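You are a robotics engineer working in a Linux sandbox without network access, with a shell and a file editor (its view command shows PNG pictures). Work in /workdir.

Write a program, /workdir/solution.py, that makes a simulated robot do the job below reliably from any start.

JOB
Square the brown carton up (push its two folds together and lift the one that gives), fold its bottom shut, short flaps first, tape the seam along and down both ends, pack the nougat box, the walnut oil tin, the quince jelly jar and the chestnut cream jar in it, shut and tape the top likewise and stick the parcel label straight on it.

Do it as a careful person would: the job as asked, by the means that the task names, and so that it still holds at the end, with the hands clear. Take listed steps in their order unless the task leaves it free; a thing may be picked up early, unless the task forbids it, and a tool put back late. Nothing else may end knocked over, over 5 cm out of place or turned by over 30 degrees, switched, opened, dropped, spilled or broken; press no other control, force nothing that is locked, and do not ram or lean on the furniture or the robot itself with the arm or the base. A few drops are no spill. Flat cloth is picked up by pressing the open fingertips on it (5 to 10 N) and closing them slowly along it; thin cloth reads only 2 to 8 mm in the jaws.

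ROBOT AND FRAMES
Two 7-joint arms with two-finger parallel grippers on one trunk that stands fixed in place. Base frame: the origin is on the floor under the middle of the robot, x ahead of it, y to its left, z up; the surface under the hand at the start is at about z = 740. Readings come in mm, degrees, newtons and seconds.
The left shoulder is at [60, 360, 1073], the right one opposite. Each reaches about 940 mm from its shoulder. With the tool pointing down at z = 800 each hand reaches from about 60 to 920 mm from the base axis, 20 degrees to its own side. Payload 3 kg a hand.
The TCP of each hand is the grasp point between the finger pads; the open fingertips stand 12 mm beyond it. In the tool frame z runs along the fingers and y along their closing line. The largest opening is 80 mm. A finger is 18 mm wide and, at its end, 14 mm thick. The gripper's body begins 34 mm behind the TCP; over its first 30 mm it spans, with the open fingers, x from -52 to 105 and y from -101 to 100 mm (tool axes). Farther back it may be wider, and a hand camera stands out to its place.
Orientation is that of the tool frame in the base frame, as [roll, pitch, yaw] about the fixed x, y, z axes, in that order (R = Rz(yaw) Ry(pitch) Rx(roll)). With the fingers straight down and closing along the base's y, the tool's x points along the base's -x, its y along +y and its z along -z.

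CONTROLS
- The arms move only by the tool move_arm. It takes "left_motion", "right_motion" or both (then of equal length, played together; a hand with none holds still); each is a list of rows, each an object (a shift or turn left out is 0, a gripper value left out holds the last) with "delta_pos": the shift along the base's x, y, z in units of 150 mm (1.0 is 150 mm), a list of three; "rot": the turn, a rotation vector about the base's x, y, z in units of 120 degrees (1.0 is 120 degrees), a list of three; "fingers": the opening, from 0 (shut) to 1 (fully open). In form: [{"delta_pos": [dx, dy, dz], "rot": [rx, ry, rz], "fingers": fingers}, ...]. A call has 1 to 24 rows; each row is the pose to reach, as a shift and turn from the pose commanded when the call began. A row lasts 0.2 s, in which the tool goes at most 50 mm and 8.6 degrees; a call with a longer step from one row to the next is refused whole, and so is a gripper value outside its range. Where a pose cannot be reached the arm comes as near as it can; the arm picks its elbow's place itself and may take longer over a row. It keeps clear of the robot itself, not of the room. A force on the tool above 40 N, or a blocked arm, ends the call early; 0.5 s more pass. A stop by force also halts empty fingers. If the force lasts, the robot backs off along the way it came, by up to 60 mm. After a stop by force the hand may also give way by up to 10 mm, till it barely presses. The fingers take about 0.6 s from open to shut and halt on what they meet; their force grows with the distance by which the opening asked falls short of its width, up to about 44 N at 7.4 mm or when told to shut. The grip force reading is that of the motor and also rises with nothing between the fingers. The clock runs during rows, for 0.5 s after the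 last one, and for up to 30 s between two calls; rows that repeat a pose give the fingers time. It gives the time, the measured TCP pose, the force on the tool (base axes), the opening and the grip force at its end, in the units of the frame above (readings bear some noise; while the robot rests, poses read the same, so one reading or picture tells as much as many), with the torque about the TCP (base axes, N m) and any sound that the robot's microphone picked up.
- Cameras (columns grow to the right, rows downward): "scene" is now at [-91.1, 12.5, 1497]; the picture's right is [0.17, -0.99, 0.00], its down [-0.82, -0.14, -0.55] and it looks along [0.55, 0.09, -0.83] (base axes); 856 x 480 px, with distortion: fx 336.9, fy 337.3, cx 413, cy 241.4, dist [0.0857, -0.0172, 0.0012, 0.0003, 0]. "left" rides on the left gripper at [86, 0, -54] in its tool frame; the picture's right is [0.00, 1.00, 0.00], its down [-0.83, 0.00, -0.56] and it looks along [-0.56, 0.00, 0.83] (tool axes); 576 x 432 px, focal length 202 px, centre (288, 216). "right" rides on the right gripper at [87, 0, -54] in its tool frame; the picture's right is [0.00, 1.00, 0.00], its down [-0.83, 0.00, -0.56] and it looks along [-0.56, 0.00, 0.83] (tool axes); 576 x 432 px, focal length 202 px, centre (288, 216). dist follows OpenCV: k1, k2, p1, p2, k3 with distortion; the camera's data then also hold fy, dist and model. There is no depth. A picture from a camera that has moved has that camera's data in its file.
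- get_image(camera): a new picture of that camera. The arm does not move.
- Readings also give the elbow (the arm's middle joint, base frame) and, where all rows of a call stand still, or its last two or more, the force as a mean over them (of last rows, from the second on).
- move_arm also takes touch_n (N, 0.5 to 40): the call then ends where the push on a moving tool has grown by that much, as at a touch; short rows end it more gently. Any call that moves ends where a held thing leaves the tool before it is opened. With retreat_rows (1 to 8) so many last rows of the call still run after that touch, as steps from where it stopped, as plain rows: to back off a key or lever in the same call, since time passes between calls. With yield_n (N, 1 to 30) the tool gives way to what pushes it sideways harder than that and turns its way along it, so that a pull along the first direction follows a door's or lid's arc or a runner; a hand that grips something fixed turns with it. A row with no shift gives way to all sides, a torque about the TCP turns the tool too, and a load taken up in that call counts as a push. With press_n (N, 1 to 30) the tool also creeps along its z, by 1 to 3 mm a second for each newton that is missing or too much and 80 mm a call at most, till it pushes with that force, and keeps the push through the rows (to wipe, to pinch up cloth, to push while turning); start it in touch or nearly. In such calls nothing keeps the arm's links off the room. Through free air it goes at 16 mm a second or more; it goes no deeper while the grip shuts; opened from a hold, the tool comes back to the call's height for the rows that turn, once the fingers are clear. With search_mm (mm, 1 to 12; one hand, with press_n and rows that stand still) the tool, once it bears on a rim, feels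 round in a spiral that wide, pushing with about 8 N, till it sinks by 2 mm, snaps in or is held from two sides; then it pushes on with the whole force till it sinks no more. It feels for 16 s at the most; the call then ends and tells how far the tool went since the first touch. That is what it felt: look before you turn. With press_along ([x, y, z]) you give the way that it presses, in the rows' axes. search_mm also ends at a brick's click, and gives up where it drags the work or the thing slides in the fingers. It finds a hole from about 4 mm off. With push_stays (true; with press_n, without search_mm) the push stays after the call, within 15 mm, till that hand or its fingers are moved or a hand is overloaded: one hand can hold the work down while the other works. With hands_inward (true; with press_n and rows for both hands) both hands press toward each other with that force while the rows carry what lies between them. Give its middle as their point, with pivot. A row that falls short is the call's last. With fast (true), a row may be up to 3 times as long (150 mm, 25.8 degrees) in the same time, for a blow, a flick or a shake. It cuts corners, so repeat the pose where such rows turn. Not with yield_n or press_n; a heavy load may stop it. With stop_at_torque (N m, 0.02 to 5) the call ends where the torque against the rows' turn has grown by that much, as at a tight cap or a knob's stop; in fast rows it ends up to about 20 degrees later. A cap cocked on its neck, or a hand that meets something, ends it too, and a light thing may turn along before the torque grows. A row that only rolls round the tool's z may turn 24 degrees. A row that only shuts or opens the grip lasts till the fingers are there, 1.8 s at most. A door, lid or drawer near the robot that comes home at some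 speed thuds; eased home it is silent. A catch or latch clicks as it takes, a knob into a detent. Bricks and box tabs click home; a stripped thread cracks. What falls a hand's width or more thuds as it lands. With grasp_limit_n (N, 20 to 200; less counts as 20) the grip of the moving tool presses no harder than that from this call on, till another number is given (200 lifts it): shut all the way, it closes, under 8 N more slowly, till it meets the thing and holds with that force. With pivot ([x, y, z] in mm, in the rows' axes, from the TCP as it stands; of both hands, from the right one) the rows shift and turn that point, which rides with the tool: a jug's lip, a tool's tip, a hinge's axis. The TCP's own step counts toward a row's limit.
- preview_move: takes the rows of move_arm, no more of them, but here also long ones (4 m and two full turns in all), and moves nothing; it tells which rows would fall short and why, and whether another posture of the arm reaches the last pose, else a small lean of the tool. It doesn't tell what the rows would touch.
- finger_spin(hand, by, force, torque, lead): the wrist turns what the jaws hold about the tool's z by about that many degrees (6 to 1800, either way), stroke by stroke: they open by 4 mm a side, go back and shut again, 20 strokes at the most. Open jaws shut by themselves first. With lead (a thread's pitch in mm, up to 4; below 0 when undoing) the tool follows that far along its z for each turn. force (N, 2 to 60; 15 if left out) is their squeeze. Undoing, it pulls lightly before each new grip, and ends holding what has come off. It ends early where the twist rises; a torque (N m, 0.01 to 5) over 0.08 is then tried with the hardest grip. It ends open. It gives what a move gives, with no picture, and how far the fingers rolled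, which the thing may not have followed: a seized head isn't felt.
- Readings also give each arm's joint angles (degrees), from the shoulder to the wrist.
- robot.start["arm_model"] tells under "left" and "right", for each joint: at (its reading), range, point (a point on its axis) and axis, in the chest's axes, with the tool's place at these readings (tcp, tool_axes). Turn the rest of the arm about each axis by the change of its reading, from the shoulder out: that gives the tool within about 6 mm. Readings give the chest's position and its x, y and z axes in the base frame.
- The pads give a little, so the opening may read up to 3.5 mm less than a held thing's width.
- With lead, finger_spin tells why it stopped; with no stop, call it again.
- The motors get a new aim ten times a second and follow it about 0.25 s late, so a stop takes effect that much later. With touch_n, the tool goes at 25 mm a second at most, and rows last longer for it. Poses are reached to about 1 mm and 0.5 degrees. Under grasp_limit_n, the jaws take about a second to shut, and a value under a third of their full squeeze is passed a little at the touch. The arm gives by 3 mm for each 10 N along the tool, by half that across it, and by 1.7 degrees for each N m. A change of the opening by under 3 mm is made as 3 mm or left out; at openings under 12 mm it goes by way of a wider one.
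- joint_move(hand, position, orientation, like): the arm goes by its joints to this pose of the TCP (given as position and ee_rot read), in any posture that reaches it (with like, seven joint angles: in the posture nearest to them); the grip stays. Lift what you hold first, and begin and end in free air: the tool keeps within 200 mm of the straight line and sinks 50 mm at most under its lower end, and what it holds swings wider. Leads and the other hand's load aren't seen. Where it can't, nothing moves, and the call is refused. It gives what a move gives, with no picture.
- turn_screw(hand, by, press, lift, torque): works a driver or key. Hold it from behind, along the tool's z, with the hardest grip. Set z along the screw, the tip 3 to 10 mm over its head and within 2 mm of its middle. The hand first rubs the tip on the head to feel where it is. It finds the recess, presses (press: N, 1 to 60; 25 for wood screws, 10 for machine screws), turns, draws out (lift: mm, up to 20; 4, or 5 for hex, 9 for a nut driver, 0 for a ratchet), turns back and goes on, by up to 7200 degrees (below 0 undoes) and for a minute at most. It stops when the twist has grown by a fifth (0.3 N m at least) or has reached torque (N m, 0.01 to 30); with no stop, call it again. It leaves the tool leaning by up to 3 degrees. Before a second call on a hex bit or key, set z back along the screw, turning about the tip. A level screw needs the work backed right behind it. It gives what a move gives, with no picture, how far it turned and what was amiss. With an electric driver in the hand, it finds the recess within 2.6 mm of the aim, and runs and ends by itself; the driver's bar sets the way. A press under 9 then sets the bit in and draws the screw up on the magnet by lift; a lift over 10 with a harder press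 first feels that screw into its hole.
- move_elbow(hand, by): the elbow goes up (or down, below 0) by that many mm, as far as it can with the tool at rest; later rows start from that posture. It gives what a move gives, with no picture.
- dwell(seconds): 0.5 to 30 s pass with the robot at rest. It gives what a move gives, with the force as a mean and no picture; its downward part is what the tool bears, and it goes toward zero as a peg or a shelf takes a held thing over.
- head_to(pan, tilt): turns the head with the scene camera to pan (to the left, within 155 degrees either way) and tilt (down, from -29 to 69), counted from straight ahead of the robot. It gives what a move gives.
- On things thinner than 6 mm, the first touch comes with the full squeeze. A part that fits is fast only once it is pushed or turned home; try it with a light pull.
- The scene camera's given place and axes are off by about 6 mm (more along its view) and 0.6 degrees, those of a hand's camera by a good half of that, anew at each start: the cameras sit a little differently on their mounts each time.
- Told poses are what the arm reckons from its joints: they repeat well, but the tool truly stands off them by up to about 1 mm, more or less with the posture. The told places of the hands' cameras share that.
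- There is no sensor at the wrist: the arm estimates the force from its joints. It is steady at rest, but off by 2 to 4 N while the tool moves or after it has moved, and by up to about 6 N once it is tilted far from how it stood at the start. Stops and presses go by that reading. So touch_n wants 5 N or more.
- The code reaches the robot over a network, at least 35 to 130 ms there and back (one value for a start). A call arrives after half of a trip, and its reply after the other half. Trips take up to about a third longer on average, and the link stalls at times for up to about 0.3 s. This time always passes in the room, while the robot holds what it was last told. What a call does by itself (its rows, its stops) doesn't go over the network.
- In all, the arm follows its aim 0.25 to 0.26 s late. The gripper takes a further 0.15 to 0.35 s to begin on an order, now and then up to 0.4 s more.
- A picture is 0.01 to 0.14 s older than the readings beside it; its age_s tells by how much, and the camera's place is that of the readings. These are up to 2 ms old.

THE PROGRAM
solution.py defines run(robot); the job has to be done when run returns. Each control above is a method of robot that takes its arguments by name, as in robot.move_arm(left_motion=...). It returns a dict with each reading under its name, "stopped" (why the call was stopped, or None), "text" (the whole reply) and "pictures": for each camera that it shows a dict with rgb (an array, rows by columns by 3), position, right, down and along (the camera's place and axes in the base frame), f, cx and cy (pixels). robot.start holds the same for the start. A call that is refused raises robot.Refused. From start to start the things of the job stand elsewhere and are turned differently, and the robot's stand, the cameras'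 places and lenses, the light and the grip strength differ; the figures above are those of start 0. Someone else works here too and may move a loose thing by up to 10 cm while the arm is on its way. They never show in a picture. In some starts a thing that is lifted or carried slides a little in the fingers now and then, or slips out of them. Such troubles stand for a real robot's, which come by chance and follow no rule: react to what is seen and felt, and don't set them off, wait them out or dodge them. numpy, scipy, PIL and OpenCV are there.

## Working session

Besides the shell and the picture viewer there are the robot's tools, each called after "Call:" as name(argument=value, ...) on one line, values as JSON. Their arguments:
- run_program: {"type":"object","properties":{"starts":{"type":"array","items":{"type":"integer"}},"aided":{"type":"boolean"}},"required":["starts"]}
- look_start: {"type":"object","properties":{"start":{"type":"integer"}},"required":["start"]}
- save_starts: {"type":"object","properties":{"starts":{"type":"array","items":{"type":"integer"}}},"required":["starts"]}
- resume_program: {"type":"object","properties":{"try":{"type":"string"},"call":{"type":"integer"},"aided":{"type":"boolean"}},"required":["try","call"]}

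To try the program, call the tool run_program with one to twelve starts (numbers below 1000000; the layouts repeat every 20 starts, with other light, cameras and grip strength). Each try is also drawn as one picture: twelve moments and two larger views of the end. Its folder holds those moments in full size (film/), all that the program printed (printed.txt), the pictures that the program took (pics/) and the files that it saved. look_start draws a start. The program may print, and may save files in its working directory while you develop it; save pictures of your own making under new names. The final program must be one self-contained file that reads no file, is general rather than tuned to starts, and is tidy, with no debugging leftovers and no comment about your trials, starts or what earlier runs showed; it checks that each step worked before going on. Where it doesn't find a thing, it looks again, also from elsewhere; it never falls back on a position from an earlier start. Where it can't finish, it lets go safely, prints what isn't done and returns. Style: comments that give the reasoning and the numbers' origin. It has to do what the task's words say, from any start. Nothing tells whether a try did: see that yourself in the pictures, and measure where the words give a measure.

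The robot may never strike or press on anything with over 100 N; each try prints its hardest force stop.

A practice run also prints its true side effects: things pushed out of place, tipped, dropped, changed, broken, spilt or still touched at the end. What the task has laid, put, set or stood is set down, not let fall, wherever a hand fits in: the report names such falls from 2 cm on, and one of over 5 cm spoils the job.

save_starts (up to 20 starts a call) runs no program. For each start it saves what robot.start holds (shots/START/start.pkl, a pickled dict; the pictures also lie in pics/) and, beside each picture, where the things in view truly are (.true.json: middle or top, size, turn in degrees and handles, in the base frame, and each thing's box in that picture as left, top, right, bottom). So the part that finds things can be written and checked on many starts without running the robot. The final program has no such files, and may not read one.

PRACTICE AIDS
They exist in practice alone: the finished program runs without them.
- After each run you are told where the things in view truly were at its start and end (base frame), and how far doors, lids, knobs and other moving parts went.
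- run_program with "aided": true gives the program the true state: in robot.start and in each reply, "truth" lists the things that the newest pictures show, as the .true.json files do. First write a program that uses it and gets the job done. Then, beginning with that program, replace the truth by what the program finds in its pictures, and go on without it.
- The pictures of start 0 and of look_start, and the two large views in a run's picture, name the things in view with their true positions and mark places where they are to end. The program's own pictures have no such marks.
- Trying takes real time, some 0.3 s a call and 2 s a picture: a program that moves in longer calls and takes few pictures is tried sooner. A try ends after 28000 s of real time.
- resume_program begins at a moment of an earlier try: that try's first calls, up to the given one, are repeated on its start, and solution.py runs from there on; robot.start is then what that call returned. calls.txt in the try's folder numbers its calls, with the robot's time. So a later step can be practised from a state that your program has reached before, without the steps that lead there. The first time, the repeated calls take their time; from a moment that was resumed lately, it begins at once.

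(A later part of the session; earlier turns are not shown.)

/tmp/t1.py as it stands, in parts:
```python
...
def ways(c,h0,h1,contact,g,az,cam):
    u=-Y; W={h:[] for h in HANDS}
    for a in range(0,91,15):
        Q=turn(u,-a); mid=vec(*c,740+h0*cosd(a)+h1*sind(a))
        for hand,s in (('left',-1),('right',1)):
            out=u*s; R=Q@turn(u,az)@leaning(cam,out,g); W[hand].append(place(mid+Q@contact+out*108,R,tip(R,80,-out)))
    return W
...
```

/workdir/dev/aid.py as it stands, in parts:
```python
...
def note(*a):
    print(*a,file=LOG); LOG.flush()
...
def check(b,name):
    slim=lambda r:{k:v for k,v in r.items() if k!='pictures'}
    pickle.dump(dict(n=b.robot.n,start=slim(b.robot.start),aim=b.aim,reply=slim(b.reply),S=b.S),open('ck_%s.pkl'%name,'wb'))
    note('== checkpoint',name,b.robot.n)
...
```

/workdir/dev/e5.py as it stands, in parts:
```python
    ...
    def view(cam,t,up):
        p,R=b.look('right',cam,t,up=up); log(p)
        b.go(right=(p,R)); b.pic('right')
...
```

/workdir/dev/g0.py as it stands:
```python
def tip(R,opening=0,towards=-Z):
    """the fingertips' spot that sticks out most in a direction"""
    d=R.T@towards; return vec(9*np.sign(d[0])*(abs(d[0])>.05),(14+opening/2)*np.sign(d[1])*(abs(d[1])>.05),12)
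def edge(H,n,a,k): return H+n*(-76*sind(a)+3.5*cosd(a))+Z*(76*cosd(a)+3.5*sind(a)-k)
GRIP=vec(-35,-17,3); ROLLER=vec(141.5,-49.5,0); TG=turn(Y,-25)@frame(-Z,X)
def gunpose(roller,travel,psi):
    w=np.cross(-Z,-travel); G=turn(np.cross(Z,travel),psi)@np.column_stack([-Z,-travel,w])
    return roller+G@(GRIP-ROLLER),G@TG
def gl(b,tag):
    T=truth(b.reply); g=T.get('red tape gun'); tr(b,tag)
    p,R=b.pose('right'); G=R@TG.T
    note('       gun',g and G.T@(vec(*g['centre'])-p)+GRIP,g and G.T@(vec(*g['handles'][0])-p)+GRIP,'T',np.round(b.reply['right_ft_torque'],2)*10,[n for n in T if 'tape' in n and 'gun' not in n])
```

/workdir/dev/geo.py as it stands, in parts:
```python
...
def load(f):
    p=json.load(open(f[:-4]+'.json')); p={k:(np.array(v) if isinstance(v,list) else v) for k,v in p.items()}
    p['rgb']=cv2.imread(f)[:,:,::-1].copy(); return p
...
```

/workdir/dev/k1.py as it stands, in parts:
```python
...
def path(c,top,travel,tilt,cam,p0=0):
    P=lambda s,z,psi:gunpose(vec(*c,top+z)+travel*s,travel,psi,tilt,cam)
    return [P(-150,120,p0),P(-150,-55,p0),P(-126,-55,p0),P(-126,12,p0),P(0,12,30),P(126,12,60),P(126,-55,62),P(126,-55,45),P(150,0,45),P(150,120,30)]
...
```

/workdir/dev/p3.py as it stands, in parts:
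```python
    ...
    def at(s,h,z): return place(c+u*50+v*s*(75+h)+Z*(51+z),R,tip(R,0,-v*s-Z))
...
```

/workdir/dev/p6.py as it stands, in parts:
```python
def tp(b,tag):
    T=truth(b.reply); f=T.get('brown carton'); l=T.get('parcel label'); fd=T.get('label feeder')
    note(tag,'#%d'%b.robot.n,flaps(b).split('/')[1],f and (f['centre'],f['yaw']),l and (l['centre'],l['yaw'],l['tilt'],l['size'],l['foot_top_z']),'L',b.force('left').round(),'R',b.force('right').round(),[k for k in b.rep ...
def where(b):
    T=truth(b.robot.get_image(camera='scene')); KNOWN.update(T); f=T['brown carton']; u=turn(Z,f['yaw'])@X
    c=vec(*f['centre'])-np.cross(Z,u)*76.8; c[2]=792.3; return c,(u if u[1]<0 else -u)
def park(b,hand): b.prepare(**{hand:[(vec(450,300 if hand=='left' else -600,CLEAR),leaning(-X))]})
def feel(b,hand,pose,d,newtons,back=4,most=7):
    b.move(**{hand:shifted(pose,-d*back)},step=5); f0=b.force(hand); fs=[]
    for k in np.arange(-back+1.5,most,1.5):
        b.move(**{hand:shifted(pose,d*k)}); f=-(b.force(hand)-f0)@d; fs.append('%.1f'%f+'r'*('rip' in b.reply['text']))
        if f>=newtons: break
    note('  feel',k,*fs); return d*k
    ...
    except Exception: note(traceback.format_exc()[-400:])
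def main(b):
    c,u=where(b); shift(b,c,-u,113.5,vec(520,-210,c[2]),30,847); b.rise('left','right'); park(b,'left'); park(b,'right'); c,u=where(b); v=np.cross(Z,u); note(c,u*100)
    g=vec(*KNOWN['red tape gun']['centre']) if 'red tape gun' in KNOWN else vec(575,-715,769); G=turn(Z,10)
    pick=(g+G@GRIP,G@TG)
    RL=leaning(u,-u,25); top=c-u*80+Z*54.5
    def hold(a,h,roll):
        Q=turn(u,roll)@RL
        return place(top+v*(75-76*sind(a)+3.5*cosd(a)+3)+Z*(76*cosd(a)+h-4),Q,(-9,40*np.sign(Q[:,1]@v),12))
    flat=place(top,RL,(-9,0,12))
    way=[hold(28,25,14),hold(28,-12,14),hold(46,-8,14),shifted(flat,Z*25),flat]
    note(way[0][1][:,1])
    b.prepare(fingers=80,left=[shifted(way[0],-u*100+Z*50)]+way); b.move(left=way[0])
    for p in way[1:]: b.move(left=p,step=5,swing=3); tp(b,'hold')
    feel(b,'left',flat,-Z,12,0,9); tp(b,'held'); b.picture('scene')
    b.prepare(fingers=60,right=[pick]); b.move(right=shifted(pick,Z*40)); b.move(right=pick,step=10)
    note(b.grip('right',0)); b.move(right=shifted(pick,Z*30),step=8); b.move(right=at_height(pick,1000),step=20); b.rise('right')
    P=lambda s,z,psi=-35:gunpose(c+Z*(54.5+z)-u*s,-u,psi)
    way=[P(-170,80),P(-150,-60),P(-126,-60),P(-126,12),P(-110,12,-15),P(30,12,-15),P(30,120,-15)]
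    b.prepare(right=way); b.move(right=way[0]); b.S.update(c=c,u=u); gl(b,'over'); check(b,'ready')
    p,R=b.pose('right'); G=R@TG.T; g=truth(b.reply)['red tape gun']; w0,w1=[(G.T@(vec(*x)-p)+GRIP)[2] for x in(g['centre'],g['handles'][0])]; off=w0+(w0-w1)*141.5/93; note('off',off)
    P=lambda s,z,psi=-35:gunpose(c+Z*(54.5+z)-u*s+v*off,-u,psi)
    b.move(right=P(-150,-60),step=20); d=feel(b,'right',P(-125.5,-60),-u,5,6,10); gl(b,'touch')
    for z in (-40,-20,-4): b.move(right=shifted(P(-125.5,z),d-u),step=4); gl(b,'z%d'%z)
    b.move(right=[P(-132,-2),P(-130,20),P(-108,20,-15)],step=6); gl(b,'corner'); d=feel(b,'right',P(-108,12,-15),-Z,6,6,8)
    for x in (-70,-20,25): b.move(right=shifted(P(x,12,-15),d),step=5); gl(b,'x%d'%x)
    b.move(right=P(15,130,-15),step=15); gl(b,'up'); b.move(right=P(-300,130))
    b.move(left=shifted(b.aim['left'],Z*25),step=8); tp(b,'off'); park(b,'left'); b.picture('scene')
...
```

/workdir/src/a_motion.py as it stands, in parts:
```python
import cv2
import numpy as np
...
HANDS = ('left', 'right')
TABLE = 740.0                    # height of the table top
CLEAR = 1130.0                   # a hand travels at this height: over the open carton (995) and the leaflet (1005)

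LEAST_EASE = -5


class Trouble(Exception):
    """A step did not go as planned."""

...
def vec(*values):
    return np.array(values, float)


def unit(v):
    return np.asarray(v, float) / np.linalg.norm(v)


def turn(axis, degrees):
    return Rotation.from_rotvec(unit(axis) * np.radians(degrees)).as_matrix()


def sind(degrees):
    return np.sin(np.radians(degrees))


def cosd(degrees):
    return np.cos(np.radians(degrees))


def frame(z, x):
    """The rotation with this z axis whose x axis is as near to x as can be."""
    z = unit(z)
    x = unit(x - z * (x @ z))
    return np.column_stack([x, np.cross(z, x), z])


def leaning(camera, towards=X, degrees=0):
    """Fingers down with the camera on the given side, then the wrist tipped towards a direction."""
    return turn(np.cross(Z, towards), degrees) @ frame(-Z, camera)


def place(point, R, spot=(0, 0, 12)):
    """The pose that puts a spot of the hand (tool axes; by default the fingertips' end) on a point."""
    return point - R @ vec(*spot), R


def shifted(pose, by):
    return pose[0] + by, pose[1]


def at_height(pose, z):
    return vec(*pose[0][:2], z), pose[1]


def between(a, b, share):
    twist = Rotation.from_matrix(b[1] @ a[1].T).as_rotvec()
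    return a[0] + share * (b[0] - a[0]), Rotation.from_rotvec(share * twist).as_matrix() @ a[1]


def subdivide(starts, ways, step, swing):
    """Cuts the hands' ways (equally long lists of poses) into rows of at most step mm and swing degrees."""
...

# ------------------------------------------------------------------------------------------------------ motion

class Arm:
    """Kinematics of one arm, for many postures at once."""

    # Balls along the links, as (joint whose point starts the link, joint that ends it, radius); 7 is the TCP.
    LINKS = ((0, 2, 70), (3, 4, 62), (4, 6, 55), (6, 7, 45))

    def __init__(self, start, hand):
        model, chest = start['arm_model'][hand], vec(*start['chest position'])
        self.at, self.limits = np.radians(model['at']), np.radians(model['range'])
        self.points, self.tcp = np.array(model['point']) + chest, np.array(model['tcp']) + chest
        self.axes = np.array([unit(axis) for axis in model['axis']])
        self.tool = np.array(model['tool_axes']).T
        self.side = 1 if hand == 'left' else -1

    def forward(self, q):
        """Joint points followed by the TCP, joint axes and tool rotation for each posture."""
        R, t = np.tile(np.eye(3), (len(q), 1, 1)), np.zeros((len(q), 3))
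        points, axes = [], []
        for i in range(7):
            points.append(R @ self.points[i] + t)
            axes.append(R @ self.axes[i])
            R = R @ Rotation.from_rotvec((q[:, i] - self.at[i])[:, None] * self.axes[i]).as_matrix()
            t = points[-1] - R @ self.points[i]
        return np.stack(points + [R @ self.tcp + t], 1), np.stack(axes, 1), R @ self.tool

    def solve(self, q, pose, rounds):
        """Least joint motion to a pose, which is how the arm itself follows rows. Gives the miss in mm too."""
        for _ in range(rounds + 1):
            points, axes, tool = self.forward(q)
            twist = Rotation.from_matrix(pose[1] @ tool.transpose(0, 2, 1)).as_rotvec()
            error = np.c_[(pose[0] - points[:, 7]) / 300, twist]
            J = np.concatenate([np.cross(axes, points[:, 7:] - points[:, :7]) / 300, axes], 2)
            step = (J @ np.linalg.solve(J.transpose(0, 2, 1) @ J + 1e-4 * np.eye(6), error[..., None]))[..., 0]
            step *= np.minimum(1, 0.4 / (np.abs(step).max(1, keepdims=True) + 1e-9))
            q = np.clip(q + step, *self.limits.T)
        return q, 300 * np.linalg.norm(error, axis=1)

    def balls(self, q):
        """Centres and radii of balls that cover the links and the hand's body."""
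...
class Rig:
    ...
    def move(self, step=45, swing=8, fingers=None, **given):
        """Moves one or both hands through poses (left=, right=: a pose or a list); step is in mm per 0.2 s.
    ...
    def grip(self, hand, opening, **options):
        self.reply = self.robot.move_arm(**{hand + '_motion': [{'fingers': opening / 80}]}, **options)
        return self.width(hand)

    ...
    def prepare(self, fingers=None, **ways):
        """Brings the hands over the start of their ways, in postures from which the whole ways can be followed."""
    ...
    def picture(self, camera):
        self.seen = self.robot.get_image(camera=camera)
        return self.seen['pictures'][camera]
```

View /workdir/v/a.jpg

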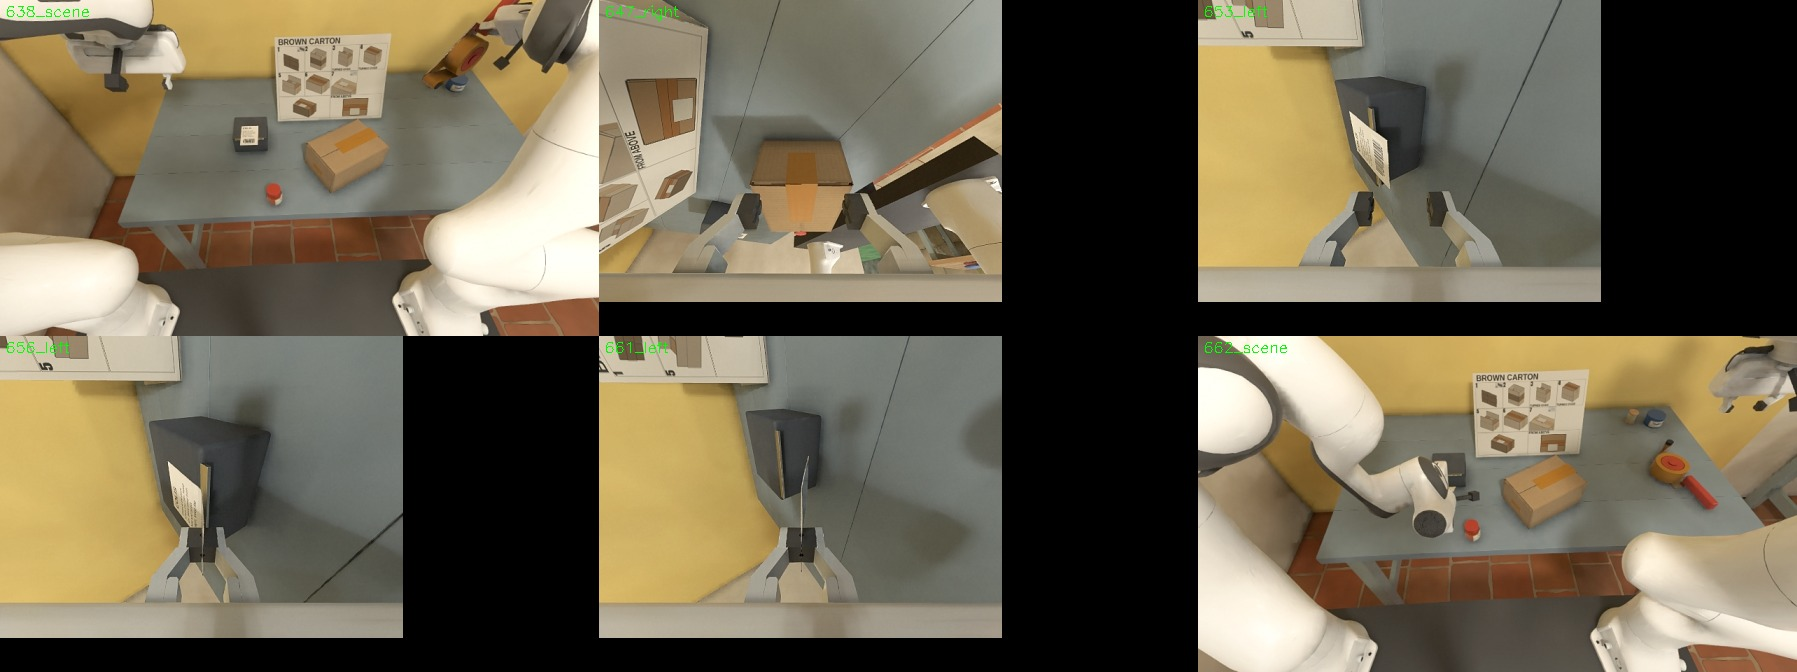

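```bash
cd /workdir
python3 - <<'E'
s=open('dev/p6.py').read()
s=s[:s.index('def main(b)')]+'''def main(b):
    c,u=where(b); v=np.cross(Z,u); top=c+Z*54.5-v*37
    R0=b.aim['left'][1]; p=48
    R=frame(u*cosd(p)-Z*sind(p),-v)
    note(R0[:,1],R[:,1])
    L=lambda s,h:place(top+u*s+Z*h,R)
    way=[L(-5,120),L(-5,66),L(-5,58),L(-5,52),L(-9,46),L(-13,40)]
    b.prepare(left=way+[L(-60,45)]); b.move(left=way[0]); tp(b,'over'); b.picture('left')
    for w in way[1:]: b.move(left=w,step=4); tp(b,'down')
    b.picture('left')
    RR=leaning(-u,u,35); RR=leaning(u,u,30)
    Pp=lambda s,h,dv=0:place(top+u*s+Z*h+v*dv,RR,(9,0,12))
    b.prepare(fingers=14,right=[Pp(150,100),Pp(36,0),Pp(-40,0)]); b.move(right=[Pp(150,100),Pp(36,20)]); feel(b,'right',Pp(36,0),-Z,8,4,8); tp(b,'pressed'); b.picture('left'); check(b,'pressed')
    b.grip('left',16); tp(b,'open'); b.picture('left')
    for s,h in ((-25,40),(-40,40),(-60,45),(-120,80)): b.move(left=L(s,h),step=4); tp(b,'back')
    b.picture('left'); park(b,'left')
    for s in (20,0,-20,-40): b.move(right=Pp(s,-3),step=4); tp(b,'stroke')
    b.move(right=Pp(-40,50),step=8); tp(b,'off'); park(b,'right'); b.picture('scene')
'''
open('dev/p7.py','w').write(s)
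E
dev/rs 72 label src/a_motion.py dev/aid.py dev/g0.py dev/p7.py
```

```text
072_start6 call 576
```

Call:
resume_program(try="072_start6", call=576, aided=true)

```text
start 6: the program ran to its end; ended at 1053 s after 3 calls; force stops 0; side effects: pc label is still touched; picture: runs/073_start6/film.png
truly, at the start (base frame, mm): brown carton middle [485.0, -125.0, 742.0], turned -90.0 degrees; nougat box middle [549.0, 222.0, 757.0], turned -14.0 degrees; brown carton inside top [440.0, -125.0, 818.0], turned -90.0 degrees; walnut oil tin middle [487.0, 105.0, 773.0], turned -118.0 degrees; quince jelly jar middle [373.0, 29.0, 771.0], turned -16.0 degrees; chestnut cream jar middle [436.0, 193.0, 771.0], turned 61.0 degrees; parcel label middle [593.0, 110.0, 815.0], turned -90.0 degrees; brown carton back top flap middle [574.0, -275.0, 751.0], turned to 0.0 degrees (shut 90.0, open 0.0); brown carton back wall middle [485.0, -275.0, 751.0], turned to 178.0 degrees (shut 90.0, open 0.0); label feeder middle [631.0, 110.0, 777.0], turned -90.0 degrees; leaflet middle [834.0, -200.0, 873.0], turned -90.0 degrees; brown carton front top flap middle [574.0, -125.0, 742.0], turned to 0.0 degrees (shut 90.0, open 0.0); brown carton left top flap middle [570.0, -90.0, 748.0], turned to 0.0 degrees (shut 90.0, open 0.0); brown carton back bottom flap middle [396.0, -275.0, 751.0], turned to 0.0 degrees (shut 90.0, open 0.0); brown carton left wall middle [485.0, -90.0, 748.0], turned to 2.0 degrees (shut 90.0, open 0.0); red tape gun middle [514.0, -526.0, 769.0], turned 10.0 degrees
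truly, at the end (base frame, mm): brown carton middle [439.0, -254.0, 792.0], turned 119.0 degrees; quince jelly jar middle [372.0, 29.0, 771.0], turned -16.0 degrees; parcel label middle [499.0, 110.0, 1100.0], turned -90.0 degrees; brown carton right top flap middle [471.0, -153.0, 839.0], turned to 90.0 degrees (shut 90.0, open 0.0); label feeder middle [631.0, 110.0, 777.0], turned -90.0 degrees; red tape gun middle [579.0, -714.0, 769.0], turned 10.0 degrees; brown carton right wall middle [453.0, -119.0, 792.0], turned to 90.0 degrees (shut 90.0, open 0.0); brown carton back top flap middle [541.0, -198.0, 843.0], turned to 89.5 degrees (shut 90.0, open 0.0); brown carton left top flap middle [542.0, -281.0, 839.0], turned to 90.0 degrees (shut 90.0, open 0.0); brown carton front top flap middle [473.0, -236.0, 843.0], turned to 90.3 degrees (shut 90.0, open 0.0)
truly, parts that move: brown carton back top flap turns from 90 (shut) to 0 (open) degrees: 0 at the start, 0 to 89.5 on the way, 89.5 at the end; brown carton back wall turns from 90 (shut) to 0 (open) degrees: 178 at the start, 90 to 178 on the way, 90 at the end; brown carton front top flap turns from 90 (shut) to 0 (open) degrees: 0 at the start, 0 to 90.3 on the way, 90.3 at the end; brown carton left top flap turns from 90 (shut) to 0 (open) degrees: 0 at the start, 0 to 90 on the way, 90 at the end; brown carton back bottom flap turns from 90 (shut) to 0 (open) degrees: 0 at the start, 0 to 0 on the way, 0 at the end; brown carton left wall turns from 90 (shut) to 0 (open) degrees: 2 at the start, 2 to 90 on the way, 90 at the end; brown carton right top flap turns from 90 (shut) to 0 (open) degrees: 86.5 at the start, 86.4 to 90 on the way, 90 at the end; brown carton right wall turns from 90 (shut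) to 0 (open) degrees: 90 at the start, 90 to 90 on the way, 90 at the end
```

```bash
cd /workdir && dev/show 3 0.7 6 | grep -v -e ^swing | sed 's/l90 r90 f90 b90//; s/\[60.0, 90.0, 0.0\]//' | cut -c1-220
```

```text
[-0.6  0.  -0.8] [-0.4  0.6 -0.7]
plan left 24 [ 93.  14. -39. 110.  35.  19.  59.]
rees(q)))
                                       ^^^^^^^^^^^^^^^^^^^^^^^^^
  File "solution.py", line 306, in f
    out=getattr(s.r,k)(**kw); s.n+=1; return out
           ~~~~~~~~~~~~^^
Refused: it found no way there; nothing moved
```

View /workdir/v/a.jpg

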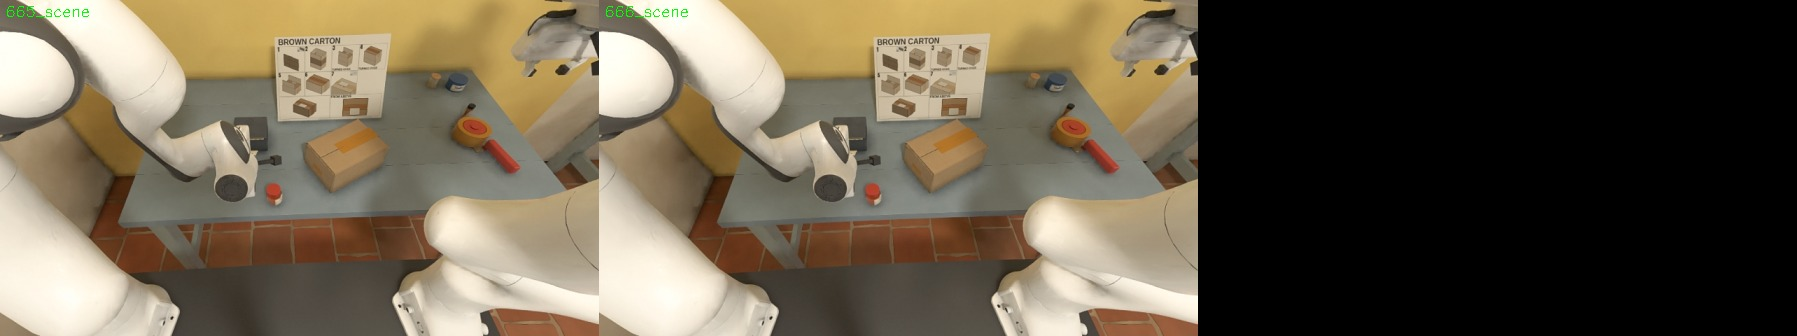

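```bash
cd /workdir && grep -h -i -e "reach" -e "meet" runs/*/log.txt runs/*/printed.txt | cut -c1-260 | sort | uniq | head -12; python3 - <<'E'
import sys,pickle,numpy as np
sys.path.insert(0,'dev'); import lay
np.set_printoptions(precision=2,suppress=True,linewidth=150)
for s in range(0,20,2):
    t=lay.T(s); st=pickle.load(open(f'shots/{s}/start.pkl','rb'))
    p=st['pictures']['scene']
    print(s,{x['foot_top_z'][0] for n,x in t.items() if 'foot_top_z' in x and 'label' not in n},st['chest position'],np.round(st['left_position']),np.round(st['right_position']),st['head pan, tilt'],np.round(p['position']),round(p['f']),round(st['pictures']['left']['f']),st['pictures']['left'].get('dist'),round(st['pictures']['right']['f']))
print(st['arm_model']['left']); print(p.keys(), st['pictures']['left'].keys())
E
tail -5 runs/072_start6/calls.txt | cut -c1-300; ls runs/072_start6/pics | tail -6
```

```text
<run_path>.Trouble: left hand out of reach, approached as far as the arm can: row 5 (row 5: the arm would meet the other arm; short by 6.0 mm and 0.0 degrees)
<run_path>.Trouble: left hand out of reach, approached as far as the arm can: row 7 (row 7: the arm would meet the other arm; short by 4.0 mm and 0.0 degrees)
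SHORT ['left hand out of reach, approached as far as the arm can: row 3 (row 3: joint 6 at its end (1 is at the shoulder); short by 19.0 mm and 0.0 degrees)']
SHORT ['left hand out of reach, approached as far as the arm can: row 3 (row 3: joint 6 at its end (1 is at the shoulder); short by 4.0 mm and 0.0 degrees)']
SHORT ['left hand out of reach, approached as far as the arm can: row 6 (row 6: the arm would meet the other arm; short by 15.0 mm and 4.0 degrees)']
SHORT ['right hand out of reach, approached as far as the arm can: row 1 (row 1: joint 2, 7 at its end (1 is at the shoulder); short by 0.0 mm and 7.0 degrees)']
SHORT ['right hand out of reach, approached as far as the arm can: row 1 (row 1: joint 2, 7 at its end (1 is at the shoulder); short by 10.0 mm and 7.0 degrees)']
SHORT ['right hand out of reach, approached as far as the arm can: row 1 (row 1: joint 2, 7 at its end (1 is at the shoulder); short by 11.0 mm and 7.0 degrees)']
SHORT ['right hand out of reach, approached as far as the arm can: row 1 (row 1: joint 2, 7 at its end (1 is at the shoulder); short by 12.0 mm and 4.0 degrees)']
SHORT ['right hand out of reach, approached as far as the arm can: row 1 (row 1: joint 2, 7 at its end (1 is at the shoulder); short by 12.0 mm and 6.0 degrees)']
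SHORT ['right hand out of reach, approached as far as the arm can: row 1 (row 1: joint 2, 7 at its end (1 is at the shoulder); short by 12.0 mm and 8.0 degrees)']
SHORT ['right hand out of reach, approached as far as the arm can: row 1 (row 1: joint 2, 7 at its end (1 is at the shoulder); short by 13.0 mm and 7.0 degrees)']
0 {740.0} [-0.2, 0.0, 1073.2] [ 496.  284. 1092.] [ 645. -188. 1057.] [9.7, 56.4] [ -91.   12. 1497.] 337 202 None 202
2 {740.0} [0.1, -0.0, 1073.0] [ 596.  261. 1037.] [ 635. -168. 1030.] [-0.2, 54.1] [ -88.   -0. 1500.] 278 202 None 202
4 {740.0} [-0.1, 0.1, 1073.0] [ 559.  418. 1056.] [ 633. -174. 1068.] [14.2, 56.2] [ -92.   18. 1497.] 359 202 None 202
6 {740.0} [-0.1, 0.1, 1073.0] [ 528.  241. 1096.] [ 578. -261. 1084.] [-2.4, 52.5] [ -86.   -3. 1502.] 391 202 None 202
8 {740.0} [-0.1, 0.1, 1073.0] [ 557.  263. 1074.] [ 655. -236. 1070.] [-7.7, 54.5] [ -89.  -10. 1499.] 303 202 None 202
10 {740.0} [0.2, -0.2, 1073.2] [ 606.  250. 1074.] [ 463. -278. 1017.] [0.3, 56.0] [ -90.    0. 1498.] 297 202 None 202
12 {740.0} [0.1, 0.0, 1073.0] [ 455.  400. 1050.] [ 534.  -12. 1076.] [9.4, 55.7] [ -90.   12. 1498.] 360 202 None 202
14 {740.0} [0.1, -0.1, 1072.9] [ 666.  177. 1054.] [ 453. -307. 1076.] [-0.3, 57.0] [ -91.   -0. 1496.] 374 202 None 202
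16 {740.0} [0.1, 0.2, 1073.2] [ 453.  302. 1009.] [ 665. -122. 1005.] [12.3, 55.2] [ -90.   16. 1498.] 289 202 None 202
18 {740.0} [0.1, -0.1, 1073.1] [ 636.  244. 1015.] [ 567. -262. 1072.] [5.8, 50.9] [ -84.    8. 1504.] 332 202 None 202
{'at': [7.51, 9.93, 4.07, 114.33, -0.85, 55.76, 11.99], 'range': [[-164.0, 164.0], [-99.0, 99.0], [-164.0, 164.0], [6.0, 174.0], [-164.0, 164.0], [-33.0, 179.0], [-209.0, 119.0]], 'point': [[60.0, 360.0, 0.0], [60.0, 360.0, 0.0], [114.0, 352.9, 311.3], [193.6, 336.5, 297.1], [549.8, 262.0, 149.3], [549.8, 262.0, 149.3], [635.9, 243.7, 42.3]], 'axis': [[0.0, 0.0, -1.0], [0.1308, 0.9914, 0.0], [-0.1709, 0.0225, -0.985], [0.1998, 0.9798, -0.0122], [-0.8087, 0.1719, 0.5625], [0.208, 0.9781, 0.0], [-0.0002, 0.0, 1.0]], 'slides': [False, False, False, False, False, False, False], 'tcp': [635.9, 243.7, -57.7], 'tool_axes': [[-1.0, 0.0003, -0.0002], [0.0003, 1.0, 0.0], [0.0002, 0.0, -1.0]]}
dict_keys(['position', 'right', 'down', 'along', 'f', 'cx', 'cy', 'fy', 'dist', 'model', 'age_s', 'rgb']) dict_keys(['position', 'right', 'down', 'along', 'f', 'cx', 'cy', 'age_s', 'rgb'])
572 1044.7 s move_arm
573 1046.7 s move_arm
574 1048.7 s move_arm
575 1048.8 s get_image
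576 1048.9 s get_image
656_left.json
656_left.png
661_left.json
661_left.png
662_scene.json
662_scene.png
```

```bash
cd /workdir && cp src/a_motion.py dev/old_motion.py && python3 - <<'E'
s=open('src/a_motion.py').read()
head=s[:s.index('# ------------------------------------------------------------------------------------------------------ motion')]
head=head.replace('''

LEAST_EASE = -5

''','''
''')
head=head.rstrip()+'''


def heading(degrees):
    return vec(cosd(degrees), sind(degrees), 0)


def bearing(v):
    return np.degrees(np.arctan2(v[1], v[0]))


def level(point, z=TABLE):
    return vec(point[0], point[1], z)


class Block:
    """A box, given by its middle, its axes (columns) and its size along them."""

    def __init__(self, centre, axes, size):
        self.centre, self.axes, self.half = centre, axes, vec(*size) / 2

    @classmethod
    def standing(cls, foot, yaw, size):
        return cls(foot + Z * size[2] / 2, turn(Z, yaw), size)

    def distance(self, points):
        over = np.abs((points - self.centre) @ self.axes) - self.half
        return np.linalg.norm(np.maximum(over, 0), axis=-1) + np.minimum(over.max(-1), 0)

    def points(self, spacing=np.inf):
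        """A grid of points that fills the box; by default its corners."""
        steps = [np.linspace(-h, h, int(2 * h / spacing) + 2) for h in self.half]
        return np.stack(np.meshgrid(*steps, indexing='ij'), -1).reshape(-1, 3) @ self.axes.T + self.centre


def hand_points(opening):
    """The hand's shape in tool axes: fingers, body, the block at its back, the camera and its stalk."""
    parts = [((0, side * (opening / 2 + 7), -11), (18, 14, 46)) for side in (-1, 1)]
    parts += [((0, 0, -70), (40, 202, 72)), ((-36, 0, -63), (32, 60, 36)), ((88, 0, -63), (34, 44, 26)),
              ((45, 0, -75), (50, 20, 20))]
    return np.vstack([Block(vec(*centre), np.eye(3), size).points(16) for centre, size in parts])


def tip(R, opening, towards):
    """The spot at the fingers' end (18 by 14 mm each) that sticks out most in a direction."""
    d = R.T @ towards
    return vec(9, 14 + opening / 2, 0) * np.sign(d) * (np.abs(d) > 0.05) + Z * 12


'''
body='''# ------------------------------------------------------------------------------------------------------ motion

class Arm:
    """Kinematics of one arm, for many postures at once."""

    # Balls along the links, as (joint whose point starts the link, joint that ends it, radius); 7 is the TCP.
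    LINKS = ((0, 2, 70), (3, 4, 62), (4, 6, 55), (6, 7, 45))

    def __init__(self, start, hand, things):
        model, chest = start['arm_model'][hand], vec(*start['chest position'])
        self.at, self.limits = np.radians(model['at']), np.radians(model['range'])
        self.points, self.tcp = np.array(model['point']) + chest, np.array(model['tcp']) + chest
        self.axes = np.array([unit(axis) for axis in model['axis']])
        self.tool, self.things = np.array(model['tool_axes']).T, things
        self.crosses = [np.cross(np.eye(3), axis) for axis in self.axes]

    def forward(self, q):
        """Joint points followed by the TCP, joint axes and tool rotation for each posture."""
        R, t = np.tile(np.eye(3), (len(q), 1, 1)), np.zeros((len(q), 3))
        points, axes = [], []
        for point, axis, K, angle in zip(self.points, self.axes, self.crosses, (q - self.at).T[..., None, None]):
            points.append(R @ point + t)
            axes.append(R @ axis)
            R = R @ (np.eye(3) + np.sin(angle) * K + (1 - np.cos(angle)) * (K @ K))
            t = points[-1] - R @ point
        return np.stack(points + [R @ self.tcp + t], 1), np.stack(axes, 1), R @ self.tool

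    def solve(self, q, pose, rounds):
        """Least joint motion to a pose, which is how the arm itself follows rows. Gives the miss in mm too."""
        for _ in range(rounds + 1):
            points, axes, tool = self.forward(q)
            twist = Rotation.from_matrix(pose[1] @ tool.transpose(0, 2, 1)).as_rotvec()
            error = np.c_[(pose[0] - points[:, 7]) / 300, twist]
            J = np.concatenate([np.cross(axes, points[:, 7:] - points[:, :7]) / 300, axes], 2)
            step = (J @ np.linalg.solve(J.transpose(0, 2, 1) @ J + 1e-4 * np.eye(6), error[..., None]))[..., 0]
            step *= np.minimum(1, 0.4 / (np.abs(step).max(1, keepdims=True) + 1e-9))
            q = np.clip(q + step, *self.limits.T)
        return q, 300 * np.linalg.norm(error, axis=1)

    def balls(self, q):
        """Centres and radii of balls that cover the links and the hand's body."""
        points, _, tool = self.forward(q)
        centres = [points[:, a] + s * (points[:, b] - points[:, a]) * (0.65 if b == 7 else 1)
                   for a, b, _ in self.LINKS for s in (0, 0.25, 0.5, 0.75, 1)]
        centres += [points[:, 7] + tool @ vec(0, y, -65) for y in (-70, -35, 35, 70)]
        return np.stack(centres, 1), np.r_[np.repeat([r for _, _, r in self.LINKS], 5), [34] * 4]

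    def ease(self, q, other):
        """How comfortable postures are, in degrees from the nearest joint limit; 3 mm of room count as one."""
        margin = np.degrees(np.minimum(q - self.limits[:, 0], self.limits[:, 1] - q))
        margin[:, 3] += 8                                   # the elbow moves little near its limits
        centres, radii = self.balls(q)
        base = self.points[0]
        column = np.linalg.norm(centres[:, 8:] - np.minimum(base, base + Z * (centres[:, 8:, 2:] - base[2])), axis=2)
        room = [(column - radii[8:] - 75).min(1),                       # the arm's own base
                (centres[:, :9, 2] - radii[:9]).min(1) - 900,           # elbow and forearm stay high
                (centres[:, 9:16, 2] - radii[9:16]).min(1) - TABLE - 20]
        room += [(thing.distance(centres[:, :16]) - radii[:16]).min(1) - 15 for thing in self.things.values()]
        if other is not None:                               # hand against hand is settled by each step's design
            gaps = np.linalg.norm(centres[:, :, None] - other[0], axis=3) - radii[:, None] - other[1]
            room += [gaps[:, :16].min((1, 2)), gaps[:, :, :16].min((1, 2))]
        return np.minimum(margin.min(1), np.min(room, 0) / 3)

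    def follow(self, q, rows, others):
        """The least ease of each start posture along the rows, and the postures on the way."""
        worst, trail = np.full(len(q), np.inf), []
        for pose, other in zip(rows, others):
            before = q
            q, miss = self.solve(q, pose, 2)
            jump = np.degrees(np.abs(q - before).max(1))    # large near a singular posture
            worst = np.minimum.reduce([worst, self.ease(q, other), 40 - 20 * miss, 55 - jump])
            trail.append(q)
        return worst, np.stack(trail, 1)

    def postures(self, pose, now):
        """Many different postures that reach a pose."""
        seeds = np.random.default_rng(0).uniform(*self.limits.T, (200, 7))
        seeds[:, :3] *= (0.6, 0.7, 0.7)                     # the arm stays turned to the front, elbow on top
        q, miss = self.solve(np.vstack([now, seeds]), pose, 25)
        q = q[miss < 0.5]
        return q[np.unique(np.round(q / 0.2), axis=0, return_index=True)[1]]

    def hover(self, pose):
        """The pose at travelling height over a pose, drawn in where the wrist would be too far out up there."""
        p, R = at_height(pose, max(CLEAR, pose[0][2]))
        out = p - 207 * R[:, 2] - self.points[0]
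        return p - unit(level(out, 0)) * max(0, np.linalg.norm(out) - 740), R


class Rig:
    """Both arms, moved by absolute poses."""

    def __init__(self, robot):
        self.robot, self.reply = robot, robot.start
        self.things = {}                                    # name: Block, for all that stands on the table
        self.arms = {hand: Arm(robot.start, hand, self.things) for hand in HANDS}
        self.aim = {hand: self.pose(hand) for hand in HANDS}          # rows count from the commanded pose
        self.sounds = []

    def pose(self, hand):
        angles = self.reply[hand + '_ee_rot']
        return vec(*self.reply[hand + '_position']), Rotation.from_euler('xyz', angles, degrees=True).as_matrix()

    def force(self, hand):
        return vec(*self.reply[hand + '_ft_force'])

    def width(self, hand):
        return self.reply[hand + '_gripper_width']

    def joints(self, hand):
        return np.radians([self.reply[hand + '_joint angles']])

    def call(self, control, **arguments):
        """Calls a control that moves; gives the reason why it ended early, if it did."""
        self.reply = getattr(self.robot, control)(**arguments)
        lines = self.reply['text'].split('\\n')
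        self.sounds += [word for line in lines if line.startswith('heard:') for word in re.findall(r'\\w+', line)[1:]]
        return self.reply['stopped'] or next((line for line in lines if 'out of reach' in line), None)

    def move(self, step=45, swing=8, fingers=None, **ways):
        """Moves one or both hands through poses (left=, right=: a pose or a list) at step mm per 0.2 s."""
        rows = subdivide(self.aim, {hand: way if isinstance(way, list) else [way] for hand, way in ways.items()},
                         step, swing)
        opening = {} if fingers is None else {'fingers': fingers / 80}
        for first in range(0, len(next(iter(rows.values()))), 24):
            stop = self.call('move_arm', **{hand + '_motion': [
                {'delta_pos': list((p - self.aim[hand][0]) / 150),
                 'rot': list(Rotation.from_matrix(R @ self.aim[hand][1].T).as_rotvec(degrees=True) / 120), **opening}
                for p, R in poses[first:first + 24]] for hand, poses in rows.items()})
            for hand, poses in rows.items():
                self.aim[hand] = self.pose(hand) if stop else poses[first:first + 24][-1]
            if stop:
                raise Trouble(stop)

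    def slide(self, hand, by, step=45):
        self.move(step, **{hand: shifted(self.aim[hand], by)})

    def grip(self, hand, opening):
        self.call('move_arm', **{hand + '_motion': [{'fingers': opening / 80}]})
        return self.width(hand)

    def feel(self, hand, direction, newtons, farthest, stride=1.5):
        """Creeps on until the push has grown by so much; gives the way gone, or None if nothing was met.

        The force reading is only steady at rest, so the hand stops after each stride.
        """
        self.slide(hand, direction * stride)
        rest = self.force(hand)
        for gone in np.arange(2 * stride, farthest + 0.1, stride):
            self.slide(hand, direction * stride)
            if (rest - self.force(hand)) @ direction >= newtons:
                return gone
        return None

    def room(self, way, opening, but=()):
        """The least distance between the hand on a way and the things on the table."""
        shape = hand_points(opening)
        points = np.vstack([shape @ R.T + p for p, R in subdivide({0: way[0]}, {0: way}, 20, 10)[0]])
        return min(thing.distance(points).min() for name, thing in self.things.items() if name not in but)

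    def rise(self, *hands):
        """Up to the travelling height: straight up while it may be near something."""
        for hand in hands:
            low, high = self.aim[hand], self.arms[hand].hover(self.aim[hand])
            if low[0][2] < CLEAR - 1:
                self.move(**{hand: [shifted(low, Z * min(60, CLEAR - low[0][2])), high]})

    def plan(self, hand, rows, others, loaded=False):
        """Ways to begin these rows, best first, as (ease, rows that lead there or None, postures on the way)."""
        arm, now = self.arms[hand], self.joints(hand)
        q = arm.postures(rows[0], now)
        leads = [None] * len(q)
        up = arm.hover(self.aim[hand])
        middle = between(up, rows[0], 0.5)
        for via in (middle, (middle[0], turn(Z, 180) @ middle[1])):       # the wrist may turn either way round
            lead = subdivide(self.aim, {hand: [up, via, rows[0]]}, 60, 12)[hand]
            ease, trail = arm.follow(now, lead, [others[0]] * len(lead))
            if ease[0] > 0:
                q, leads = np.vstack([q, trail[:, -1]]), leads + [[via, rows[0]]]
        if not len(q):
            return []
        ease, trail = arm.follow(q, rows, others)
        awkward = np.abs(q[:, 2]) + np.abs(q[:, 4]) / 2      # the elbow or wrist is turned out to the side
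        by_rows = np.array([lead is not None for lead in leads])          # gentler on a load than a joint move
        score = np.minimum(ease, 20) - 4 * awkward - np.abs(q - now).sum(1) / 2 + by_rows * (15 if loaded else 1)
        return [(ease[k], leads[k], trail[k]) for k in np.argsort(-score) if ease[k] > 0]

    def rows_for(self, ways):
        """The ways from the travelling height on, cut into rows for planning."""
        starts = {hand: self.arms[hand].hover(way[0]) for hand, way in ways.items()}
        return subdivide(starts, {hand: [starts[hand]] + way for hand, way in ways.items()}, 60, 12)

    def standing_by(self, hand, count):
        """The other arm as it stands, as an obstacle for so many rows."""
        partner = HANDS[hand == 'left']
        centres, radii = self.arms[partner].balls(self.joints(partner))
        return [(centres[0], radii)] * count

    def ease(self, hand, way):
        """How well a hand can follow a way; 0 if it can't."""
        rows = self.rows_for({hand: way})[hand]
        plans = self.plan(hand, rows, self.standing_by(hand, len(rows)))
        return plans[0][0] if plans else 0

    def prepare(self, fingers=None, loaded=False, **ways):
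        """Brings the hands over the start of their ways, in postures from which the whole ways can be followed."""
        self.rise(*ways)
        rows, others = self.rows_for(ways), None
        for hand in sorted(ways, reverse=True):             # the right arm is the more cramped: it chooses first
            others = others or self.standing_by(hand, len(rows[hand]))
            trail = self.bring(hand, rows[hand], others, loaded)
            centres, radii = self.arms[hand].balls(trail)
            others = [(balls, radii) for balls in centres]
            if fingers is not None and abs(self.width(hand) - fingers) > 1:
                self.grip(hand, fingers)

    def bring(self, hand, rows, others, loaded):
        """Takes a hand to the first of these rows; gives the postures in which it will follow them."""
        for second_go in (False, True):
            plans = self.plan(hand, rows, others, loaded)
            note('  plan', hand, *[(round(e), lead is not None, np.degrees(t[0]).round()) for e, lead, t in plans[:1]])
            if not plans:
                raise Trouble(f'the {hand} arm has no posture for this step')
            for _, lead, trail in plans[:4] + [plan for plan in plans if plan[1]]:
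                if lead:
                    self.move(step=25 if loaded else 45, **{hand: lead})
                if lead or self.swing_to(hand, rows[0], trail[0]):
                    return trail
            if not second_go:                               # from the posture of rest the joints find their way
                arm = self.arms[hand]
                self.swing_to(hand, PARKED[hand], arm.solve(arm.at[None], PARKED[hand], 25)[0][0])
        raise Trouble(f'the {hand} arm finds no way to this step')

    def swing_to(self, hand, pose, q):
        """By the joints to a posture; False if the robot knows no way there."""
        angles = Rotation.from_matrix(pose[1]).as_euler('xyz', degrees=True)
        try:
            stop = self.call('joint_move', hand=hand, position=list(pose[0]), orientation=list(angles),
                             like=list(np.degrees(q)))
        except self.robot.Refused:
            note('  refused')
            return False
        self.aim[hand] = self.pose(hand) if stop else pose
        if stop:
            raise Trouble(stop)
        return True

    def park(self, *hands):
        """Out of the way of the other arm and of the head's view."""
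        self.rise(*hands)
        for hand in hands:
            if np.linalg.norm(self.aim[hand][0] - PARKED[hand][0]) > 1:
                self.prepare(**{hand: [PARKED[hand]]})


PARKED = {'left': (vec(390, 560, CLEAR), leaning(-X)), 'right': (vec(390, -620, CLEAR), leaning(-X))}

'''
open('src/a_motion.py','w').write(head.replace('import cv2','import re\n\nimport cv2')+body)
E
sed -i '/^def tip(R/,+2d' dev/g0.py; sed -i 's/def tip(R, opening, towards)/def tip(R, opening=0, towards=-Z)/' src/a_motion.py
python3 - <<'E'
import re
s=open('/workdir/dev/p7.py').read()
s=s.replace("def park(b,hand): b.prepare(**{hand:[(vec(450,300 if hand=='left' else -600,CLEAR),leaning(-X))]})","def park(b,hand): b.park(hand)").replace("b.prepare(left=way+","b.prepare(loaded=True,left=way+")
open('/workdir/dev/p7.py','w').write(s)
E
dev/rs 72 label src/a_motion.py dev/aid.py dev/g0.py dev/p7.py
```

```text
072_start6 call 576
```

Call:
resume_program(try="072_start6", call=576, aided=true)

```text
start 6: the program ran to its end; ended at 1068 s after 10 calls; force stops 0; side effects: pc label is still touched; picture: runs/074_start6/film.png
truly, at the start (base frame, mm): brown carton middle [485.0, -125.0, 742.0], turned -90.0 degrees; nougat box middle [549.0, 222.0, 757.0], turned -14.0 degrees; brown carton inside top [440.0, -125.0, 818.0], turned -90.0 degrees; walnut oil tin middle [487.0, 105.0, 773.0], turned -118.0 degrees; quince jelly jar middle [373.0, 29.0, 771.0], turned -16.0 degrees; chestnut cream jar middle [436.0, 193.0, 771.0], turned 61.0 degrees; parcel label middle [593.0, 110.0, 815.0], turned -90.0 degrees; brown carton back top flap middle [574.0, -275.0, 751.0], turned to 0.0 degrees (shut 90.0, open 0.0); brown carton back wall middle [485.0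, -275.0, 751.0], turned to 178.0 degrees (shut 90.0, open 0.0); label feeder middle [631.0, 110.0, 777.0], turned -90.0 degrees; leaflet middle [834.0, -200.0, 873.0], turned -90.0 degrees; brown carton front top flap middle [574.0, -125.0, 742.0], turned to 0.0 degrees (shut 90.0, open 0.0); brown carton left top flap middle [570.0, -90.0, 748.0], turned to 0.0 degrees (shut 90.0, open 0.0); brown carton back bottom flap middle [396.0, -275.0, 751.0], turned to 0.0 degrees (shut 90.0, open 0.0); brown carton left wall middle [485.0, -90.0, 748.0], turned to 2.0 degrees (shut 90.0, open 0.0); red tape gun middle [514.0, -526.0, 769.0], turned 10.0 degrees
truly, at the end (base frame, mm): brown carton middle [439.0, -254.0, 792.0], turned 119.0 degrees; quince jelly jar middle [372.0, 29.0, 771.0], turned -16.0 degrees; parcel label middle [483.0, -250.0, 939.0], turned -151.0 degrees; brown carton front top flap middle [473.0, -236.0, 843.0], turned to 90.3 degrees (shut 90.0, open 0.0); brown carton back top flap middle [541.0, -198.0, 843.0], turned to 89.5 degrees (shut 90.0, open 0.0); brown carton right top flap middle [471.0, -153.0, 839.0], turned to 90.0 degrees (shut 90.0, open 0.0); brown carton left top flap middle [542.0, -281.0, 839.0], turned to 90.0 degrees (shut 90.0, open 0.0); brown carton right wall middle [453.0, -119.0, 792.0], turned to 90.0 degrees (shut 90.0, open 0.0); brown carton left wall middle [561.0, -315.0, 792.0], turned to 90.0 degrees (shut 90.0, open 0.0); leaflet middle [834.0, -200.0, 873.0], turned -90.0 degrees; red tape gun middle [579.0, -714.0, 769.0], turned 10.0 degrees; label feeder middle [631.0, 110.0, 777.0], turned -90.0 degrees
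truly, parts that move: brown carton back top flap turns from 90 (shut) to 0 (open) degrees: 0 at the start, 0 to 89.5 on the way, 89.5 at the end; brown carton back wall turns from 90 (shut) to 0 (open) degrees: 178 at the start, 178 to 178 on the way, 178 at the end; brown carton front top flap turns from 90 (shut) to 0 (open) degrees: 0 at the start, 0 to 90.3 on the way, 90.3 at the end; brown carton left top flap turns from 90 (shut) to 0 (open) degrees: 0 at the start, 0 to 90 on the way, 90 at the end; brown carton back bottom flap turns from 90 (shut) to 0 (open) degrees: 0 at the start, 0 to 0 on the way, 0 at the end; brown carton left wall turns from 90 (shut) to 0 (open) degrees: 2 at the start, 2 to 90 on the way, 90 at the end; brown carton right wall turns from 90 (shut) to 0 (open) degrees: 90 at the start, 90 to 90 on the way, 90 at the end; brown carton right top flap turns from 90 (shut) to 0 (open) degrees: 90 at the start, 90 to 90 on the way, 90 at the end
```

```bash
cd /workdir && dev/show 3 0.7 6 | grep -v -e ^swing | sed 's/l90 r90 f90 b90//; s/\[60.0, 90.0, 0.0\]//' | cut -c1-220
```

```text
[-0.6  0.  -0.8] [-0.4  0.6 -0.7]
  plan left (32, False, array([ 93.,  14., -39., 110.,  35.,  19.,  59.]))
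  refused
  refused
  refused
  refused
  plan left (14, True, array([ 19.,  14.,  37., 112.,  -9.,  15.,  89.]))
over #582   ([439.0, -254.0, 792.0], 119.0) ([482.0, -249.0, 938.0], -151.0, 54, , [903.0, 974.0]) L [0. 1. 0.] R [0. 0. 2.] []
nt call last):
  File "solution.py", line 483, in run
    try: main(boot(robot))
         ~~~~^^^^^^^^^^^^^
  File "solution.py", line 492, in main
    b.prepare(loaded=True,left=way+[L(-60,45)]); b.move(left=way[0]); tp(b,'over'); b.picture('left')
                                                                                    ^^^^^^^^^
AttributeError: 'Rig' object has no attribute 'picture'
```

View /workdir/v/a.jpg

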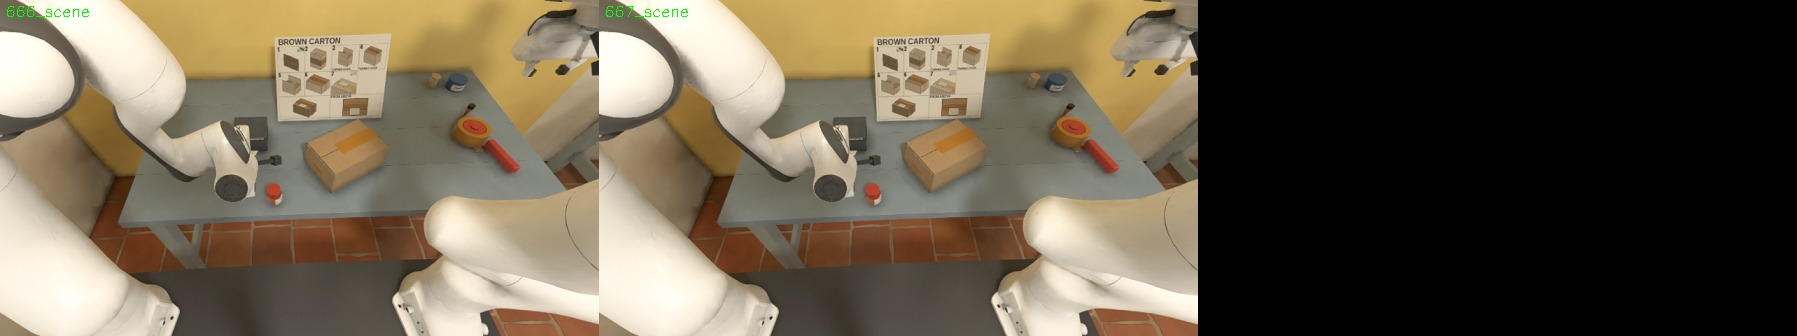

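```bash
cd /workdir && sed -i 's/out=getattr(s.r,k)(\*\*kw); s.n+=1; return out/s.n+=1; return getattr(s.r,k)(**kw)/' dev/aid.py && cat >> dev/aid.py <<'E'
def _picture(b,camera):
    b.seen=b.robot.get_image(camera=camera); return b.seen['pictures'][camera]
Rig.picture=_picture
E
tail -11 runs/074_start6/calls.txt | cut -c1-80; dev/rs 72 label src/a_motion.py dev/aid.py dev/g0.py dev/p7.py
```

```text
572 1044.7 s move_arm
573 1046.7 s move_arm
574 1048.7 s move_arm
575 1048.8 s get_image
576 1050.8 s get_image
577 1050.9 s get_image
578 1052.9 s move_arm
579 1058.7 s joint_move
580 1064.2 s move_arm
581 1066.4 s move_arm
582 1067.8 s move_arm
072_start6 call 576
```

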